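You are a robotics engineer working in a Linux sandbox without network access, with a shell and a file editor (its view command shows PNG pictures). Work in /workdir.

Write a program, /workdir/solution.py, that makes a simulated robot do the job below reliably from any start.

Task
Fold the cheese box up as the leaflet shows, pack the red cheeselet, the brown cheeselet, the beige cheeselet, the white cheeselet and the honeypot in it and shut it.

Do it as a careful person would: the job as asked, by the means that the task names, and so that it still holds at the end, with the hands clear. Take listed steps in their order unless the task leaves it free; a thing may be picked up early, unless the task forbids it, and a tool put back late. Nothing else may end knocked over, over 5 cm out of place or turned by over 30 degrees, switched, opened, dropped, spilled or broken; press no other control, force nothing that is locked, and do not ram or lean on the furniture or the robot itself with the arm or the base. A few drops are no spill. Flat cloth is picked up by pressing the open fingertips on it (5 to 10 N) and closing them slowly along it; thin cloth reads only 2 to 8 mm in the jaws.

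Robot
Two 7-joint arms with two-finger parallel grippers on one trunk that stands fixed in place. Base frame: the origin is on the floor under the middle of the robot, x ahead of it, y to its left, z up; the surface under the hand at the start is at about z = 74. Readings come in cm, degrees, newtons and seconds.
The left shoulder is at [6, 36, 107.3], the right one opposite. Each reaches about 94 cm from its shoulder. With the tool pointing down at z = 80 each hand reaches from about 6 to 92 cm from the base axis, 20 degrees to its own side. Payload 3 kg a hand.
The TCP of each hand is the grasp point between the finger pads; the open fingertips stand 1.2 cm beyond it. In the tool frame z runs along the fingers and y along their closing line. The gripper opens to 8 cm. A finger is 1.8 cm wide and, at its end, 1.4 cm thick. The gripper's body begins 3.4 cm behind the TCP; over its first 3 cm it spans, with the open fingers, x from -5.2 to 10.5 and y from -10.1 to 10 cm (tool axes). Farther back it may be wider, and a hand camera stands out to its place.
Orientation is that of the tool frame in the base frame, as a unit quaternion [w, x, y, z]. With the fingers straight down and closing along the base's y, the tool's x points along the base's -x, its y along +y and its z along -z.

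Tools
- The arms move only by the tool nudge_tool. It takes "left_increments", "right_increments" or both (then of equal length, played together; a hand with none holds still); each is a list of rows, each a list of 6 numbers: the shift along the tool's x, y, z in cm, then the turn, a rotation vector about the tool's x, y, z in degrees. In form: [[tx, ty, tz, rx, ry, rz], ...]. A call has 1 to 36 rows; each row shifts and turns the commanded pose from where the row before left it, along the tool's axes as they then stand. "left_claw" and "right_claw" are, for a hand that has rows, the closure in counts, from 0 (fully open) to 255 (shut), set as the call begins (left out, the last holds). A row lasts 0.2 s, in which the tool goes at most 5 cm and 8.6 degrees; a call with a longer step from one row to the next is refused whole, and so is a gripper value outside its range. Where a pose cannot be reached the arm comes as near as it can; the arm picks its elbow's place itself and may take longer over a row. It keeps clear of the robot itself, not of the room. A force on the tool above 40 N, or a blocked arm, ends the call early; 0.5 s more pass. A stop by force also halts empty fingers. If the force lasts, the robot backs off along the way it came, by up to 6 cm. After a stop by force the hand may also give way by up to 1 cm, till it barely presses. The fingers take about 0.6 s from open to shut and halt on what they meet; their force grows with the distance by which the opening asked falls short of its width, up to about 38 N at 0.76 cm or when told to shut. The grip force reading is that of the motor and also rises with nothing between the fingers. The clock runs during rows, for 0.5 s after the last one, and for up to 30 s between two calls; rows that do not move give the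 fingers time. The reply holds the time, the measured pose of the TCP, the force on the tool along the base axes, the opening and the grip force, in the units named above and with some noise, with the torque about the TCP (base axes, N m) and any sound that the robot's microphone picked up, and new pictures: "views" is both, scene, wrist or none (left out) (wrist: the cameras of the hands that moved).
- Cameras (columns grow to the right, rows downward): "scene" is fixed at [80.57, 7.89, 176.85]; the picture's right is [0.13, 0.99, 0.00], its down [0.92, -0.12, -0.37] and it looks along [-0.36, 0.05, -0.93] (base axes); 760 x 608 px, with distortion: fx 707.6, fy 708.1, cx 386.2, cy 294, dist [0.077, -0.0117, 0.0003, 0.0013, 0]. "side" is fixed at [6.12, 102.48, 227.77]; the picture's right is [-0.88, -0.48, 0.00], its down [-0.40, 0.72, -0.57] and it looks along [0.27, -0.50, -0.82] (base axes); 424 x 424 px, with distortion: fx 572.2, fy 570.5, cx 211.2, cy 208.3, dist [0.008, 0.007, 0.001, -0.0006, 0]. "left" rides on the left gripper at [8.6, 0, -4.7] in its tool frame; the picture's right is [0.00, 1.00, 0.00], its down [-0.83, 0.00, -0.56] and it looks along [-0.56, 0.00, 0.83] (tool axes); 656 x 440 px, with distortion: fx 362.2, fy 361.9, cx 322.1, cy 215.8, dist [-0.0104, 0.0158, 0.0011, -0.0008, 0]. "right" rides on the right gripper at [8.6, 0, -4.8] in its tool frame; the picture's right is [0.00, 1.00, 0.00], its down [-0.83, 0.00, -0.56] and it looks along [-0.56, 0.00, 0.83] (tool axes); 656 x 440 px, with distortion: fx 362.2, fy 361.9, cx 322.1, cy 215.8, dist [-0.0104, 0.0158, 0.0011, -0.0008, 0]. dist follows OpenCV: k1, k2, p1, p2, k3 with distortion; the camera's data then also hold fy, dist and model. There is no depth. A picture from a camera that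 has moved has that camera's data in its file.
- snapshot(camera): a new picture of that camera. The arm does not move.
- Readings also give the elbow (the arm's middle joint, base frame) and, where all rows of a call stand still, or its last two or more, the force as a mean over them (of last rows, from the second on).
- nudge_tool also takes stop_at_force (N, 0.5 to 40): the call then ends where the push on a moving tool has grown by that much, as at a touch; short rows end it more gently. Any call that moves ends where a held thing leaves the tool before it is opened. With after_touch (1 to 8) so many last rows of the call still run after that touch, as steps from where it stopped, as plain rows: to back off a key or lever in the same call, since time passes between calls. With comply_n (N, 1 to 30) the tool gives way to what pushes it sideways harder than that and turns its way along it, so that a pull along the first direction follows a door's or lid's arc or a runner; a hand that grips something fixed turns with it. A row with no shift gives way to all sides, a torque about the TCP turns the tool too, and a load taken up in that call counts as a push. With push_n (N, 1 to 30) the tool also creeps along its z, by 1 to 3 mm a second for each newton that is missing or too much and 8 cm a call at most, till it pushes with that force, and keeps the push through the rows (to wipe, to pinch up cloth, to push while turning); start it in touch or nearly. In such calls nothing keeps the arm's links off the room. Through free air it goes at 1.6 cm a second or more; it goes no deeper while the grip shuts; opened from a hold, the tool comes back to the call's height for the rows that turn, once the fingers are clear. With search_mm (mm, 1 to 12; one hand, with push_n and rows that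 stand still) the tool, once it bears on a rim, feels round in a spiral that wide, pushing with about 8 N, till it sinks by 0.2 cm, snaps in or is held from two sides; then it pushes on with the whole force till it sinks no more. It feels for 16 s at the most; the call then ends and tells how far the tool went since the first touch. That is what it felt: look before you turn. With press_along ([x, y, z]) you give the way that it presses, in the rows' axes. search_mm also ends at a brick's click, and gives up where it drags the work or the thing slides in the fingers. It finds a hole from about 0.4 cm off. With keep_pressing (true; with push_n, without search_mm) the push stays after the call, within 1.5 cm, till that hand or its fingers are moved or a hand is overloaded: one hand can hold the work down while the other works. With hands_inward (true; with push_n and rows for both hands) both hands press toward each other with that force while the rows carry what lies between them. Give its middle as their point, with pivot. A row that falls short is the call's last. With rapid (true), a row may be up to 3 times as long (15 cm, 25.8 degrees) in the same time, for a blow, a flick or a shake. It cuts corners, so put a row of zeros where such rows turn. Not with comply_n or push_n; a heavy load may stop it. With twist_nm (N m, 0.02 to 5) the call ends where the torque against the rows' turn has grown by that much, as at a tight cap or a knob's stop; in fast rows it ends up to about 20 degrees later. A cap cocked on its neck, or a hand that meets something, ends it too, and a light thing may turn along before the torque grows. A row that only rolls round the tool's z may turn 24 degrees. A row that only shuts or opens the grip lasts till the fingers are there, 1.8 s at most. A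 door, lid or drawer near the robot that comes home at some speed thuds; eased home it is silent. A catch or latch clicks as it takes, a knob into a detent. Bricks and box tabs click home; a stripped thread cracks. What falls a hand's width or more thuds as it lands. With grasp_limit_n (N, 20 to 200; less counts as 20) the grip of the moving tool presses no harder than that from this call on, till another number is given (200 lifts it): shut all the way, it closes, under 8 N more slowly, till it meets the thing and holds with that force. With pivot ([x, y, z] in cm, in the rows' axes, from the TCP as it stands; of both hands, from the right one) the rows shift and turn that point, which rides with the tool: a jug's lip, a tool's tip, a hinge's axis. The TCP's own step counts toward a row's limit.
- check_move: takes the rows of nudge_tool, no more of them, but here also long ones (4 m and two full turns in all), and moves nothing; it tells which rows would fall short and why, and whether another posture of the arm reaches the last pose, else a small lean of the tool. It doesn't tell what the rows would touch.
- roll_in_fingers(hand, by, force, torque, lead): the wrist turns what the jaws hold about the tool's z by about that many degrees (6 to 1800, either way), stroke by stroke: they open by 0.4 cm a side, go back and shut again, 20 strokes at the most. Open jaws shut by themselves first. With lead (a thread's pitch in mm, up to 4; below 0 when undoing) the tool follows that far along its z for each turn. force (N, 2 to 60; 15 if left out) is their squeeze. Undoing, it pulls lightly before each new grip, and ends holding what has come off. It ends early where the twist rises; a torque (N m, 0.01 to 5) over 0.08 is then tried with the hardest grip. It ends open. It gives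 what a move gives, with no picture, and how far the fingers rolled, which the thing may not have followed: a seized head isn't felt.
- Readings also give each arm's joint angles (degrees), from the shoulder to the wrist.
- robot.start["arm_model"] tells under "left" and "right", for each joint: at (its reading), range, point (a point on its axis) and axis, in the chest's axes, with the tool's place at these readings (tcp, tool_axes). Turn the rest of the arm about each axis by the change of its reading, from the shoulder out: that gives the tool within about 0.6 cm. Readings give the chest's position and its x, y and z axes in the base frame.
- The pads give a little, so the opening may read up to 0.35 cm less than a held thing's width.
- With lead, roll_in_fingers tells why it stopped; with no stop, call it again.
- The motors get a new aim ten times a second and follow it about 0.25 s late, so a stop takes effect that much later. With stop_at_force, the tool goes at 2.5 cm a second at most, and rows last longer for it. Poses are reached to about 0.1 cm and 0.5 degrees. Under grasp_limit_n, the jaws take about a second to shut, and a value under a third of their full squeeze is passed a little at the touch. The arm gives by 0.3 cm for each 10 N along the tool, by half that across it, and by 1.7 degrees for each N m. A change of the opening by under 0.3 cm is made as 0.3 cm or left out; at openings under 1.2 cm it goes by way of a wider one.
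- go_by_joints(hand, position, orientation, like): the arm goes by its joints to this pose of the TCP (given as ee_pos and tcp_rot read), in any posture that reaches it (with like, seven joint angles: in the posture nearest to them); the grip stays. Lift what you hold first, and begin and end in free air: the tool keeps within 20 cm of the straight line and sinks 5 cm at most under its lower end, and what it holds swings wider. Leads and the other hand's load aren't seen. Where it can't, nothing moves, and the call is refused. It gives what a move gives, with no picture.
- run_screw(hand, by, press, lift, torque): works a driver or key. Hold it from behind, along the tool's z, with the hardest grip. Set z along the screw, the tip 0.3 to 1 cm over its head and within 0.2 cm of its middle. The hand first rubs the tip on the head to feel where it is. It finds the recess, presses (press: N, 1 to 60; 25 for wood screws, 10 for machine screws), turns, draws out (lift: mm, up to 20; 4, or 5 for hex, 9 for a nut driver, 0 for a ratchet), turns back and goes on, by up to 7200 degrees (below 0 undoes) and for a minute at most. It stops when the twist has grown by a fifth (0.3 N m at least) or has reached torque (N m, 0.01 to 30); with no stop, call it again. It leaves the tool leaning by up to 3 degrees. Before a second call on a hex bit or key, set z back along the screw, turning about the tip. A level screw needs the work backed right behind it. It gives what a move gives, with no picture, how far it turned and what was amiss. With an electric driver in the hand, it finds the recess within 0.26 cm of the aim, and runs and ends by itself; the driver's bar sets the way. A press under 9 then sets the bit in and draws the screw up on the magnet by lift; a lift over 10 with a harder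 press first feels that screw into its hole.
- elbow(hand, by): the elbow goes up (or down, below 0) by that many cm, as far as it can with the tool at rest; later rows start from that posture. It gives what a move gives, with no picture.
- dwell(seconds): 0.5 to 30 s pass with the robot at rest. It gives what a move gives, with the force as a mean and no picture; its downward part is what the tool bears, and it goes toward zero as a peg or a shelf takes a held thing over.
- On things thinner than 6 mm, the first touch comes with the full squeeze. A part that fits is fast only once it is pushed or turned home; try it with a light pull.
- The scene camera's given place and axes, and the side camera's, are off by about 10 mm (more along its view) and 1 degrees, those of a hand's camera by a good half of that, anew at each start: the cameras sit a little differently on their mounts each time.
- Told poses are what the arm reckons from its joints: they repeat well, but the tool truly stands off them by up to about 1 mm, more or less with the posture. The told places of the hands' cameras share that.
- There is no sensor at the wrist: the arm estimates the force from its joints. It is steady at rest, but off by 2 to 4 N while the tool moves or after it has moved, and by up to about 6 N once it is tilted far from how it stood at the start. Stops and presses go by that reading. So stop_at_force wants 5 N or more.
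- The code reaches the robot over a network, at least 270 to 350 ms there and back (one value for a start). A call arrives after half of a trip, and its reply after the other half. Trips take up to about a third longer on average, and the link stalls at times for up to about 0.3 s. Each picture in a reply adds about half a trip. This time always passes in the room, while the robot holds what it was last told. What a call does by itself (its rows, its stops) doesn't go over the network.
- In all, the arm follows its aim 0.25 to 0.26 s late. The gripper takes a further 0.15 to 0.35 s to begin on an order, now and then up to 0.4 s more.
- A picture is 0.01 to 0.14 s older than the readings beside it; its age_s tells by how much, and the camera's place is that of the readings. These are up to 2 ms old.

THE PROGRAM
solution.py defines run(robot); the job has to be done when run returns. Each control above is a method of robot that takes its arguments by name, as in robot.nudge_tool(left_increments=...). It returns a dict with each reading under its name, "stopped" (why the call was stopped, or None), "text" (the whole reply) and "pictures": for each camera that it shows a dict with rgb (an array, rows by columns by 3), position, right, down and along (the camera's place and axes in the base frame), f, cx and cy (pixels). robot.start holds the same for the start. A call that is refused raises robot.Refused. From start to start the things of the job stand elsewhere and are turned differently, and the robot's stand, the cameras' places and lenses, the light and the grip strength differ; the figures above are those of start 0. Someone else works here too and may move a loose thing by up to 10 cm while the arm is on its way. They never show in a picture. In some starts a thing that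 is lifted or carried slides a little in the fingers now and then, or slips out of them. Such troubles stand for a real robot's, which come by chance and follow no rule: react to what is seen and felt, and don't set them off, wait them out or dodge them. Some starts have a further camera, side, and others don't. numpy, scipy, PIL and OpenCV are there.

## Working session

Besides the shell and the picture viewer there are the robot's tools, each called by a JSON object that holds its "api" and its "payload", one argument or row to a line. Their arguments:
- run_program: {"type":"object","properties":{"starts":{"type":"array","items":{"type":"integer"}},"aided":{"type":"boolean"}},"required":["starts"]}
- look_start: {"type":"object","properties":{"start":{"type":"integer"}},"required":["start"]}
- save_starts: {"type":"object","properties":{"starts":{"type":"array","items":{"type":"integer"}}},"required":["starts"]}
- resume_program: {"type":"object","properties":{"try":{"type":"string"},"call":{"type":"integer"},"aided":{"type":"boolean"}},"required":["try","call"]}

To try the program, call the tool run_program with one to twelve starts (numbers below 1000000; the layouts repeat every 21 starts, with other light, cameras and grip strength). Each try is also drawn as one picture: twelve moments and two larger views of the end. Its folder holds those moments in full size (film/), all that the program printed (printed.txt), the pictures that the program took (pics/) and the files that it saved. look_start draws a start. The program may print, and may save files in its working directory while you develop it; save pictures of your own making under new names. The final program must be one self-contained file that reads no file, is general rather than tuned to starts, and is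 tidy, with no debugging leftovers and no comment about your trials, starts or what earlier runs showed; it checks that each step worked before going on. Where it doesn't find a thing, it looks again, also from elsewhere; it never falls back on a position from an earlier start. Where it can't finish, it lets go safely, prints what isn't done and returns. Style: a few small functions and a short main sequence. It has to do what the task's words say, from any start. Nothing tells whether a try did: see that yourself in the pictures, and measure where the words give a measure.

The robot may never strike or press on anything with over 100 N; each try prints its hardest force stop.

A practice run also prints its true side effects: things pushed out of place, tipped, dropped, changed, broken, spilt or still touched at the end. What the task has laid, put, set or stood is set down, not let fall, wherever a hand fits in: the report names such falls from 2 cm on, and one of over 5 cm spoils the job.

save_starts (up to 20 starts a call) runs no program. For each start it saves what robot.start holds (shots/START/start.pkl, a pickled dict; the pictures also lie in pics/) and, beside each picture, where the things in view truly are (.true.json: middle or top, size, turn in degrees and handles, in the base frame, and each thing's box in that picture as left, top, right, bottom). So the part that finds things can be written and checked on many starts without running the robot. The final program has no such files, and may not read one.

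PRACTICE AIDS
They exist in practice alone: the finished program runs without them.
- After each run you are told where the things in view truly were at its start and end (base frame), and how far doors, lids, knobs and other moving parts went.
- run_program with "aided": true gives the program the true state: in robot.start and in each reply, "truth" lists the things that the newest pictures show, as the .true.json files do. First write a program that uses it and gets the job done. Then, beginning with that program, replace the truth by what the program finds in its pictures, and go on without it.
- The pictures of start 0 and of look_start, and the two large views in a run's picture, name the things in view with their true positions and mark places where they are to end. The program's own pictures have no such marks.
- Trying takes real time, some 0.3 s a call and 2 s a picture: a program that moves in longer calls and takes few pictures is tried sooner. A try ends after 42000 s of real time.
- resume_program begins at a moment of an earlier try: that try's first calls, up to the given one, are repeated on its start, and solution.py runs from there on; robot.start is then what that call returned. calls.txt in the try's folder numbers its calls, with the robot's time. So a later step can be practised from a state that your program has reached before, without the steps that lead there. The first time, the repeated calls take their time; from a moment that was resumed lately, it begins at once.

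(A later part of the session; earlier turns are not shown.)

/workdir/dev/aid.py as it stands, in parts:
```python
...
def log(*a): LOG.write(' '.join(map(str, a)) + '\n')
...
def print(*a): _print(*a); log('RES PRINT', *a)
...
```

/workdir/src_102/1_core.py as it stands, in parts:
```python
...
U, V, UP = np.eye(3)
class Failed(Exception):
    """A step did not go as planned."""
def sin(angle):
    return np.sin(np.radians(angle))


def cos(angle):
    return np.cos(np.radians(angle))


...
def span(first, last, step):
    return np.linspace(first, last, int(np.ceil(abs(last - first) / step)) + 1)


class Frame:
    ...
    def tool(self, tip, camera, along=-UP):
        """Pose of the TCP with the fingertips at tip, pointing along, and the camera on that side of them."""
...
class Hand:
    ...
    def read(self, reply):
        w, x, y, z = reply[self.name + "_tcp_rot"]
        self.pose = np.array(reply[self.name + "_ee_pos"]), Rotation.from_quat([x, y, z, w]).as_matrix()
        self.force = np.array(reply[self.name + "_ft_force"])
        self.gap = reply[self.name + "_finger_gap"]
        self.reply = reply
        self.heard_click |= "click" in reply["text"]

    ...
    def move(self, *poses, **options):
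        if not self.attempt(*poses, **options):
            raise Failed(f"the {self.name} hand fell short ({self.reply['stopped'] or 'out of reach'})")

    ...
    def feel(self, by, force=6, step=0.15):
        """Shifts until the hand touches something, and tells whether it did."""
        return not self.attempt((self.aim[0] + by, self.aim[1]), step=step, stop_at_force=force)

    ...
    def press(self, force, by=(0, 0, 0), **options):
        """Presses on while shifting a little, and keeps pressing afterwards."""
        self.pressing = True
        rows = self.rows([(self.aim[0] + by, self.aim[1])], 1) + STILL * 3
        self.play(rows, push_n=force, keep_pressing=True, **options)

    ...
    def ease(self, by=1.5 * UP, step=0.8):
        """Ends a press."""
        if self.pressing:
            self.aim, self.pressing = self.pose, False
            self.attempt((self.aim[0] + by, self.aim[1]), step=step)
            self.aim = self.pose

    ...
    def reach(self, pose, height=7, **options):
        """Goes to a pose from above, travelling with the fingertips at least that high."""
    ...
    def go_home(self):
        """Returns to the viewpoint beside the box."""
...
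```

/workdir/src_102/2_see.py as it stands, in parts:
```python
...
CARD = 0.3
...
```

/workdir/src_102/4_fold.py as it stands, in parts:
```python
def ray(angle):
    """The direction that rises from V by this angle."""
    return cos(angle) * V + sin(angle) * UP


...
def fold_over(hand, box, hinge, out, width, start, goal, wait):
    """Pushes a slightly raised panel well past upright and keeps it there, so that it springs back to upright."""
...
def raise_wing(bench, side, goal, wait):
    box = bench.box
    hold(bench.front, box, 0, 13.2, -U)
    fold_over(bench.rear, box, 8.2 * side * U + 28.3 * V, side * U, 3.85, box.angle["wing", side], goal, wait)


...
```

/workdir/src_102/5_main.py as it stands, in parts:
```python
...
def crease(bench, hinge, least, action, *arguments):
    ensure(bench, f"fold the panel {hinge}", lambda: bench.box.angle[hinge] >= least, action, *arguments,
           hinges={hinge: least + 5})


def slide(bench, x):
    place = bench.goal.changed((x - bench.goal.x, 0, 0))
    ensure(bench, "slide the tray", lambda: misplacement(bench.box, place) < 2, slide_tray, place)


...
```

```bash
cd /workdir; python3 - <<'E'
import cv2,numpy as np
im=cv2.imread('/workdir/runs/100_start84/film/'+sorted(__import__('os').listdir('/workdir/runs/100_start84/film'))[0]); print(im.shape)
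cv2.imwrite('/workdir/dev/a.png',im)
E
```

```text
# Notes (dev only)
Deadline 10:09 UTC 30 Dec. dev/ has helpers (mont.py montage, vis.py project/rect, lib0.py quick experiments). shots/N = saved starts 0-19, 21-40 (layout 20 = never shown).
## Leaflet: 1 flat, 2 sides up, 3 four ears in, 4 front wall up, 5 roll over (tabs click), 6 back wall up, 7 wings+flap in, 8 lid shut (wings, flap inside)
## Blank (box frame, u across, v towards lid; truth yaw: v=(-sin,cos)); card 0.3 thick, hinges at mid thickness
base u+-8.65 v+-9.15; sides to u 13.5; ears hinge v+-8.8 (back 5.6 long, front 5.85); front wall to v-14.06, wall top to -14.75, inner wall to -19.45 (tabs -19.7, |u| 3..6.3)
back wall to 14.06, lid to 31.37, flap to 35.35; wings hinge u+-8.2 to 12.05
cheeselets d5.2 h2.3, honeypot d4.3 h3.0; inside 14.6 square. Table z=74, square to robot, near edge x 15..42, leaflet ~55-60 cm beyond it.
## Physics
TCP z at touch: table +1.25, card +1.49. Crease: rest ~ 0.6*(max-13deg); 0.43 Ncm/deg for 17 cm crease.
(400, 640, 3)
```

View /workdir/dev/a.png

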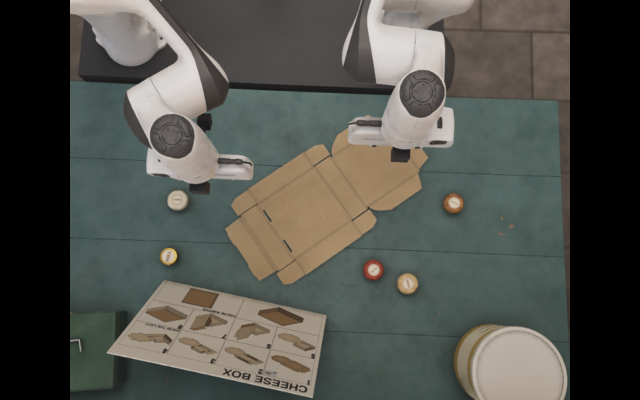

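```bash
cd /workdir && for r in runs/102_start*; do echo "== $r"; awk '/RES > (slide_tray|start_wing)/{p=1} /RES > pack/{p=0} p && /RES (look|>|PRINT)/' $r/log.txt | sed -E 's/RES look #([0-9]+) t[0-9]+ \[[^]]*\] err \[[^]]*\]/#\1/; s/RES > //; s/(slide|start|raise|bend)_//' | tr -s ' ' | tr '\n' ' ' | cut -c1-700; echo; done; grep -A6 -B3 "passed its limit" runs/102_start97/log.txt | cut -c1-200
```

```text
== runs/102_start100
wing 1 #467 BA~3 w+=21(-3)  wing 1 125 0 #488 BA~1 LI=-0 w+=53(-2)  wing 1 165 5 #510 w+=88  tray #521  wing -1 #547 w-=12(-3)  wing -1 #573 FL=1(-3) w-=21(-3)  wing -1 125 0 #593 BA~-0 LI=-0 FL=1(-3) w-=50  wing -1 165 5 #615 FL=1(-2) w-=91  tray #626 IN=91(-2) FL=1(-3)  back #642 TO=87(+2) IN=92(-3) BA~35 LI=-1 FL=1  flap #655 TO=87(+2) IN=92(-3) FL=47(-5)  

== runs/102_start105
wing 1 #478 w+=22(-3)  wing 1 125 0 #499 w+=56  wing 1 165 5 #521 w+=91  tray #533 IN=91(-2)  wing -1 #559 TO=86(+3) IN=93(-4) w-=22  wing -1 125 0 #580 TO=86(+3) IN=93(-4) w-=50  wing -1 165 5 #602 TO=86(+3) IN=93(-4) w-=87  tray #614 TO=85(+4) IN=94(-5)  back #630 TO=85(+4) IN=94(-5) BA~34  flap #642 TO=85(+4) IN=94(-5) FL=47(-4)  

== runs/102_start117
tray #444  wing 1 #468 w+=22(-3)  wing 1 125 0 #489 w+=55  wing 1 165 5 #511 w+=91  tray #523 IN=92(-3)  wing -1 RES PRINT To fold the panel ('wing', -1): the tray slipped out. #547 TO=86(+3) IN=93(-4) w-=-0  wing -1 #573 TO=85(+4) IN=94(-5) w-=21  wing -1 125 0 #594 TO=85(+4) IN=94(-5) w-=50  wing -1 165 5 #616 TO=85(+4) IN=94(-5) w-=92  tray #628 TO=85(+4) IN=94(-5)  back #644 TO=84(+5) IN=95(-6) BA~33  flap #657 TO=84(+5) IN=95(-6) FL=47(-3)  

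== runs/102_start87
wing 1 #473 w+=21  wing 1 125 0 #493 LI=0 w+=56  wing 1 165 5 #515 w+=91  tray #527  wing -1 #552 IN=92(-3) w-=20(-2)  wing -1 125 0 #573 IN=92(-3) w-=53  wing -1 165 5 #595 IN=92(-3) BA~3 FL=1 w-=93  tray #607 TO=86(+3) IN=93(-4) LI=-0(-2)  back #623 TO=85(+4) IN=94(-5) BA~39 LI=-1(-7) w-=93(+5)  flap #636 TO=85(+4) IN=94(-5) LI=-1(-7) FL=46(-2) w-=93(+5)  

== runs/102_start89
wing 1 #473 w+=21  wing 1 125 0 #493 BA~-0 LI=-0 w+=53  wing 1 165 5 #514 w+=92  tray #526 IN=91(-2)  wing -1 #551 IN=92(-3) w-=21  wing -1 125 0 #572 IN=92(-3) w-=58  wing -1 165 5 #594 IN=92(-3) BA~2 w-=93  tray #606 TO=87(+2) IN=92(-4)  back #622 TO=86(+3) IN=93(-4) BA~34  flap #635 TO=86(+3) IN=93(-4) FL=47(-3)  

== runs/102_start93
tray #522  wing 1 #546 w+=22  wing 1 125 0 #567 w+=58  wing 1 165 5 #589 w+=92  tray #601 IN=91(-2)  wing -1 #626 TO=87(+2) IN=92(-3) w-=22  wing -1 125 0 #647 TO=87(+2) IN=92(-3) w-=55  wing -1 165 5 #668 TO=87(+2) IN=92(-3) w-=92  tray #680 TO=86(+3) IN=93(-4)  back #696 TO=85(+4) IN=94(-5) BA~33 LI=-1  flap #709 TO=85(+4) IN=94(-5) FL=47(-3)  

== runs/102_start97
wing 1 #489 LI=-0(-3) w-=1 w+=23(-4)  wing 1 125 0 #510 LI=0 FL=1 w+=53(-2)  wing 1 165 5 #532 w-=1 w+=89  tray #544 LI=-0(-2)  wing -1 #568 IN=92(-3) LI=-0 w-=1 w+=89(-3)  wing -1 #594 TO=86(+3) IN=93(-4) w-=22 w+=89(-2)  wing -1 125 0 #615 TO=86(+3) IN=93(-4) LI=-0 w-=49 w+=89  wing -1 165 5 #637 TO=86(+3) IN=93(-4) w-=86  tray #649 TO=86(+4) IN=94(-5)  back #665 TO=85(+4) IN=94(-5) BA~35 FL=1  flap #678 TO=85(+4) IN=94(-5) FL=47(-5)  

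== runs/102_start99
wing 1 #410 w+=22(-2)  wing 1 125 0 #430 w+=52  wing 1 165 5 #452 w+=90  tray #464  wing -1 #490 IN=92(-3) w-=22  wing -1 125 0 #511 IN=92(-3) w-=52  wing -1 165 5 #533 IN=92(-3) FL=1 w-=92  tray #545 TO=87(+2) IN=92(-4)  back #561 TO=86(+3) IN=93(-4) BA~33  flap #574 TO=86(+3) IN=93(-4) FL=47(-5)  

#552 t1407 L 4 tip [-10.82  23.77   0.35] err [ 0.01 -0.02 -0.05] r0.2 F [-3.1  0.1 12.4] g6.99/0 q [-114  -31  152  144   77    9  -34] oF [-1.9 -1.6  0. ]  
#553 t1409 L 4 tip [-10.82  23.77   0.35] err [ 0.07 -0.02 -0.05] r0.2 F [-2.8  0.1 12.3] g6.99/0 q [-114  -31  152  144   77    9  -34] oF [-1.7 -1.5 -0.2]  
#554 t1410 L 4 tip [-10.83  23.77   0.35] err [ 0.12 -0.02 -0.05] r0.3 F [ 0.2 -1.2 14.1] g6.99/0 q [-114  -31  152  144   77    9  -34] oF [-2.1 -0.8  0. ]  
#555 t1413 R 34 tip [ 3.27 -8.83  6.13] err [ 8.32 -0.04 -6.33] r42.4 F [ 0.2 -1.6  1. ] g0.97/37 q [-20  41  44 116 -42  42  50] oF [-4.7 -0.1  4.2] STOP stopped in row 11 (left hand): the force on t
#556 t1414 R 1 tip [ 3.46 -8.76  6.01] err [ 0.03  0.03 -0.04] r0.3 F [-1.5 -1.3  0.4] g0.97/37 q [-20  41  44 116 -42  42  50] oF [-3.6 -0.4  3. ]  
#557 t1416 L 2 tip [-10.92  23.77   1.87] err [-0.09  0.    0.02] r0.2 F [-2.2  0.4 -1.7] g6.99/0 q [-108  -29  145  146   74   11  -30] oF [-1.7 -1.  -0.6]  
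#558 t1417 L 2 tip [-10.86  23.84   7.05] err [0.06 0.07 0.04] r0.1 F [-1.3  0.6 -2.1] g6.99/0 q [-92 -21 127 152  54  14 -14] oF [ 0.3 -1.4  0. ]  
#559 t1419 R 6 tip [ 4.57 -8.79  2.98] err [ 0.06  0.01 -0.02] r0.3 F [-0.8 -0.9  0.8] g0.97/37 q [-17  52  43 102 -34  57  41] oF [-1.5  1.  -1.7]  
#560 t1420 R 1 tip [ 4.56 -8.8   2.98] err [ 0.05  0.   -0.02] r0.4 F [-1.2 -0.9  1. ] g3.05/0 q [-17  52  43 102 -34  57  41] oF [-1.5  0.9 -1.7]  
#561 t1422 L 4 tip [-10.91  23.84  24.  ] err [ 0.01  0.07 -0.01] r0.1 F [-1.3  0.9 -0.9] g6.99/0 q [-35 -35  60 152  39  46  -4] oF [ 0.3 -3.3  1.2]  
```

```bash
cd /workdir && python3 - <<'E'
import glob
def sub(pat, a, b):
    f=glob.glob('src/'+pat+'*')[0]; s=open(f).read(); assert s.count(a)==1,(pat,a,s.count(a)); open(f,'w').write(s.replace(a,b))
sub('4_', '''def hold(hand, box, u, v, camera, gap=8, lean=0):
    """Presses the card on the table with the open fingers, and eases off any sideways force."""
    hand.reach(box.tool([u, v, 1.5], camera, -sin(lean) * camera - cos(lean) * UP), gap=gap)
    if not hand.feel(-2 * UP):
        raise Failed("there was no card to hold down")
    hand.press(14)
    for _ in range(2):
        hand.press(14, hand.force * [0.02, 0.02, 0])
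''', '''def bear_down(hand):
    """Presses the card below the open fingers on the table, and eases off any sideways force."""
    if not hand.feel(-2 * UP):
        raise Failed("there was no card to hold down")
    hand.press(14)
    for _ in range(2):
        hand.press(14, hand.force * [0.02, 0.02, 0])


def hold(hand, box, u, v, camera, gap=8, lean=0):
    hand.reach(box.tool([u, v, 1.5], camera, -sin(lean) * camera - cos(lean) * UP), gap=gap)
    bear_down(hand)
''')
old='''def raise_wing(bench, side, goal, wait):
    box = bench.box
    hold(bench.front, box, 0, 13.2, -U)
    fold_over(bench.rear, box, 8.2 * side * U + 28.3 * V, side * U, 3.85, box.angle["wing", side], goal, wait)


'''
sub('4_', old, '')
sub('4_', '''def lid_end(''', '''def raise_wing(bench, side, goal, wait):
    """One hand rocks the box over till the lid lies on the table, and eases it back when the other has folded the wing."""
    box, holder = bench.box, bench.front
    arc = [box.tool(4.1 * V + CARD * UP + 10.1 * ray(angle), -U, -sin(3) * U - UP) for angle in span(box.angle["back"] + 8, 7, 4)]
    holder.reach(arc[0], 14, gap=7.4)
    holder.move(*arc, step=0.6)
    bear_down(holder)
    fold_over(bench.rear, box, 8.2 * side * U + 28.5 * V, side * U, 3.85, box.angle["wing", side], goal, wait)
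    bench.rear.go_home()
    holder.ease(step=0.3)
    holder.move(*arc[::-1], step=0.6)


def lid_end(''')
sub('5_', '''    """The wings are creased while the table bears the lid, the near one with the box well away from the shoulders."""
    for side, x in ((1, bench.goal.x), (-1, max(bench.goal.x, 56))):
        slide(bench, x)
        crease(bench, ("wing", side), 12, start_wing, side)
        crease(bench, ("wing", side), 45, raise_wing, side, 125, 0)
        crease(bench, ("wing", side), 85, raise_wing, side, 165, 5)
    slide(bench, bench.goal.x)
    crease(bench, "back", 25, raise_back)
''', '''    """The wings' creases are broken in beforehand. For the near wing the box has to be well away from the shoulders."""
    place = {1: bench.goal.x, -1: max(bench.goal.x, 56)}
    for side in (1, -1):
        slide(bench, place[side])
        crease(bench, ("wing", side), 12, start_wing, side)
    crease(bench, "back", 25, raise_back)
    for side in (-1, 1):
        slide(bench, place[side])
        crease(bench, ("wing", side), 45, raise_wing, side, 125, 0)
        crease(bench, ("wing", side), 85, raise_wing, side, 165, 5)
    slide(bench, bench.goal.x)
''')
E
grep -B1 "RES > start_wing 1" runs/102_start105/log.txt | cut -c1-60
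```

```text
RES look #453 t1150 [47.  -4.  -1.4] err [-0.1  0.1 -0.4]  e
RES > start_wing 1
```

```bash
cd /workdir && dev/build aid 102_start105 453
```

```text
(no output)
```

{"api": "resume_program", "payload": {
  "try": "102_start105",
  "call": 453,
  "aided": true
}}

```text
start 105: the program ran to its end; ended at 2033 s after 323 calls; force stops 0; side effects: none; picture: runs/103_start105/film.png
truly, at the start (base frame, cm): cheese box middle [51.2, 13.1, 74.1], turned 37.0 degrees; red cheeselet middle [65.5, 31.3, 75.2], turned 130.0 degrees; cheese box inside top [51.1, 13.2, 74.3], turned 37.0 degrees; brown cheeselet middle [47.5, 51.7, 75.2], turned -116.0 degrees; beige cheeselet middle [68.5, 39.9, 75.2], turned 14.0 degrees; white cheeselet middle [49.5, -19.7, 75.2], turned 89.0 degrees; honeypot middle [64.0, -20.4, 75.5], turned 170.0 degrees; cheese box right lid wing middle [45.5, 37.6, 74.1], turned to 0.0 degrees (shut 90.0, open 0.0); cheese box right back ear middle [53.1, 29.0, 74.1], turned to 0.0 degrees (shut 90.0, open 0.0); cheese box lid middle [37.6, 31.3, 74.1], turned to 0.0 degrees (shut 90.0, open 0.0); cheese box lid flap middle [31.2, 39.8, 74.1], turned to 0.0 degrees (shut 90.0, open 0.0); cheese box left front ear middle [49.3, -3.0, 74.1], turned to -0.0 degrees (shut 90.0, open 0.0); cheese box left side middle [42.3, 6.4, 74.1], turned to 0.0 degrees (shut 90.0, open 0.0); cheese box back wall middle [44.2, 22.4, 74.1], turned to -0.0 degrees (shut 90.0, open 0.0); cheese box front wall middle [58.2, 3.8, 74.1], turned to -0.0 degrees (shut 90.0, open 0.0); cheese box wall top middle [59.8, 1.5, 74.1], turned to -0.0 degrees (shut 90.0, open 0.0)
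truly, at the end (base frame, cm): cheese box middle [47.2, -4.4, 74.1], turned 3.0 degrees; red cheeselet middle [51.7, -8.1, 75.5], turned -121.0 degrees; cheese box inside top [47.2, -4.2, 74.3], turned 3.0 degrees; brown cheeselet middle [43.4, -8.7, 75.5], turned -157.0 degrees; beige cheeselet middle [50.6, -0.3, 75.5], turned -27.0 degrees; white cheeselet middle [43.3, -0.8, 75.5], turned 137.0 degrees; honeypot middle [47.5, -4.7, 75.8], turned -127.0 degrees; cheese box wall top middle [47.7, -13.2, 79.1], turned to 87.9 degrees (shut 90.0, open 0.0); cheese box front wall middle [47.7, -13.5, 76.6], turned to 89.4 degrees (shut 90.0, open 0.0); cheese box left front ear middle [42.0, -13.5, 76.6], turned to 89.6 degrees (shut 90.0, open 0.0); cheese box inner wall middle [47.7, -12.8, 76.7], turned to 91.3 degrees (shut 90.0, open 0.0); cheese box lid flap middle [47.7, -12.4, 76.4], turned to 85.1 degrees (shut 90.0, open 0.0); cheese box right front ear middle [53.5, -12.8, 76.6], turned to 89.6 degrees (shut 90.0, open 0.0); cheese box lid middle [47.1, -3.7, 78.7], turned to 94.6 degrees (shut 90.0, open 0.0); cheese box back wall middle [46.6, 4.9, 76.6], turned to 87.6 degrees (shut 90.0, open 0.0); cheese box right back ear middle [52.6, 4.8, 76.6], turned to 89.5 degrees (shut 90.0, open 0.0)
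truly, parts that move: cheese box right lid wing turns from 90 (shut) to 0 (open) degrees: 0 at the start, -0.1 to 159 on the way, 92.9 at the end; cheese box right back ear turns from 90 (shut) to 0 (open) degrees: 0 at the start, -29.1 to 164.4 on the way, 89.5 at the end; cheese box lid turns from 90 (shut) to 0 (open) degrees: 0 at the start, -2.7 to 94.6 on the way, 94.6 at the end; cheese box lid flap turns from 90 (shut) to 0 (open) degrees: 0 at the start, 0 to 99.6 on the way, 85.1 at the end; cheese box left front ear turns from 90 (shut) to 0 (open) degrees: -0 at the start, -35.1 to 163.6 on the way, 89.6 at the end; cheese box left side turns from 90 (shut) to 0 (open) degrees: 0 at the start, 0 to 149.9 on the way, 89.6 at the end; cheese box back wall turns from 90 (shut) to 0 (open) degrees: -0 at the start, -4.9 to 90.7 on the way, 87.6 at the end; cheese box front wall turns from 90 (shut) to 0 (open) degrees: -0 at the start, -1.2 to 90.9 on the way, 89.4 at the end
The box is folded, packed and shut.
```

```bash
cd /workdir; cat > dev/w <<'E'
#!/bin/bash
# compact results of the lid steps
for r in runs/$1_start*; do echo -n "== ${r#*start}: "; awk '/RES > (slide_tray|start_wing)/{p=1} /RES > pack/{p=0} p && /RES (look|>|PRINT|CLEAR|qual)/' $r/log.txt | sed -E 's/RES look #([0-9]+) t[0-9]+ \[ *([^ ]*) +([^ ]*) +([^ ]*) *\] err \[[^]]*\]/#\1@\2,\4/; s/RES (> )?//; s/(slide|start|raise|bend)_//; s/(TO|IN)[=~][0-9]+(\([^)]*\))?//g; s/ (left|right) \[[^]]*\]//' | tr -s ' ' | tr '\n' ' ' | tr -s ' ' | cut -c1-${2:-900}; echo; done
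E
chmod +x dev/w; dev/w 103; awk '/RES > raise_wing -1 165/{p=1} /RES > slide/{p=0} p' runs/103_start105/log.txt | sed -E 's/ q \[[^]]*\]//; s/STOP.*/STOP/' | cut -c1-150
```

```text
== 105: wing 1 #480@47.1,-1.3 w+=22(-3) tray #492@55.9,0.2 w+=22 wing -1 #518@55.8,0.6 w-=21 back #534@55.7,0.8 BA~32 w+=22 wing -1 125 0 CLEARANCE 1.1 CLEARANCE 1.1 CLEARANCE 1.1 #557@55.2,-0.6 BA~27 w-=57 wing -1 165 5 CLEARANCE 1.2 CLEARANCE 1.2 CLEARANCE 0.6 CLEARANCE 0.6 CLEARANCE 1.2 #581@55.1,-0.7 w-=93 tray #593@47.,0. wing 1 125 0 CLEARANCE 1.3 CLEARANCE 1.2 CLEARANCE 1.1 CLEARANCE 1.1 CLEARANCE 1.1 #616@47.2,2.2 w+=55 wing 1 165 5 CLEARANCE 1.2 CLEARANCE 1.1 CLEARANCE 0.7 CLEARANCE 0.8 CLEARANCE 1.2 #640@47.4,3.2 w+=94 flap #652@47.1,3. FL=47(-4) 

RES > raise_wing -1 165 5
#558 t1475 R 11 tip [ 0.05 12.34 14.14] err [0.05 0.   0.14] r0.3 F [-1.8  0.1 -0.5] g7.41/0 oF [ 1.8 -0.6  1.5]  
#559 t1476 R 2 tip [ 0.01 12.32  6.12] err [ 0.01 -0.02 -0.03] r0.1 F [ 0.3 -1.1  0.3] g7.41/0 oF [2.3 0.5 1.3]  
#560 t1480 R 17 tip [ 0.02 14.13  1.5 ] err [ 0.02  0.   -0.03] r0.1 F [ 0.9 -0.6  0.2] g7.41/0 oF [2.1 0.3 1.2]  
#561 t1483 R 14 tip [-0.02 14.21  0.41] err [-0.02  0.08  0.88] r0.2 F [0.3 0.2 1.4] g7.41/0 oF [2.2 0.3 1.3] STOP
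#562 t1485 R 4 tip [-0.01 14.19  0.31] err [ 0.   -0.01 -0.1 ] r0.2 F [-2.7 -1.8 13.1] g7.41/1 oF [2.2 0.4 1.4]  
#563 t1486 R 4 tip [-0.01 14.19  0.3 ] err [ 0.05  0.03 -0.11] r0.3 F [-1.3 -1.9 14.9] g7.41/0 oF [2.1 0.1 1.4]  
#564 t1488 R 4 tip [-0.01 14.19  0.3 ] err [ 0.08  0.06 -0.11] r0.3 F [-1.  -1.9 14.7] g7.41/0 oF [2.1 0.2 1.5]  
RES CLEARANCE 1.2 left [-12.84  28.5    8.25]
#565 t1491 L 10 tip [-12.79  28.57   6.91] err [ 0.05  0.08 -0.09] r0.2 F [1.1 0.5 1.9] g0.00/31 oF [-0.3 -0.2 12.7]  
RES CLEARANCE 1.2 left [-12.84  28.5    2.92]
#566 t1493 L 3 tip [-12.93  28.58   1.71] err [-0.09  0.08  0.04] r0.2 F [0.7 0.1 0.7] g0.00/31 oF [-1.1 -2.1 14.9]  
RES CLEARANCE 0.6 left [-6.86 28.5   2.26]
#567 t1500 L 29 tip [-6.81 28.58  1.32] err [0.05 0.08 0.31] r0.3 F [ 1.9 -0.1  6.2] g0.00/32 oF [ 1.2  0.8 12.8]  
RES CLEARANCE 0.6 left [-11.63  28.5    3.06]
#569 t1509 L 12 tip [-11.77  28.53   1.82] err [-0.14  0.03  0.01] r0.1 F [1.3 0.1 1.2] g0.00/32 oF [ 1.   0.3 13.3]  
RES CLEARANCE 1.2 left [-11.63  28.5    8.25]
#570 t1511 L 3 tip [-11.69  28.51   7.07] err [-0.05  0.01  0.07] r0.2 F [ 0.2  1.  -0.2] g0.00/31 oF [ 0.4  0.3 13.8]  
#571 t1513 L 4 tip [-11.79  36.47   7.06] err [-0.07 -0.03  0.06] r0.2 F [2.1 0.6 1.5] g0.00/32 oF [ 0.9 -0.5 13.8]  
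#572 t1515 L 7 tip [-11.81  36.45  24.04] err [-0.09 -0.05  0.04] r0.2 F [1.  0.2 1.8] g0.00/32 oF [ 0.9  0.5 13.4]  
#573 t1517 L 3 tip [-8.7  36.58 30.08] err [-0.11 -0.08  0.08] r0.3 F [1.5 0.5 0.5] g7.96/0 oF [ 0.6  0.7 13.8]  
#574 t1519 R 6 tip [-0.06 14.09  1.12] err [-0.04 -0.11 -0.68] r0.5 F [-0.5  0.6 -0.3] g7.41/0 oF [1.7 0.7 0.1]  
#575 t1523 R 17 tip [-0.02 12.27  6.13] err [-0.02 -0.06 -0.02] r0.3 F [-0.6 -0.5  0.1] g7.41/0 oF [1.7 0.9 0.7]  
#576 t1524 R 1 tip [-0.07 12.27  6.96] err [-0.07 -0.06 -0.04] r0.4 F [-0.   1.2 -0.1] g7.41/0 oF [1.4 0.8 0.5]  
#577 t1526 R 4 tip [-0.04 12.29 24.01] err [-0.04 -0.04  0.01] r0.2 F [ 0.2 -1.8 -0.4] g7.41/0 oF [1.4 0.7 1.2]  
#578 t1529 R 11 tip [ -7.92 -29.32  30.13] err [-0.01  0.02  0.13] r0.4 F [ 0.7 -1.  -0.5] g8.00/0 oF [ 0.1  0.2 -0.5]  
RES look #581 t1533 [55.1 -3.8 -0.7] err [ 0.  -0.   0.3]  TO=86(+3) IN=93(-4) w-=93 
```

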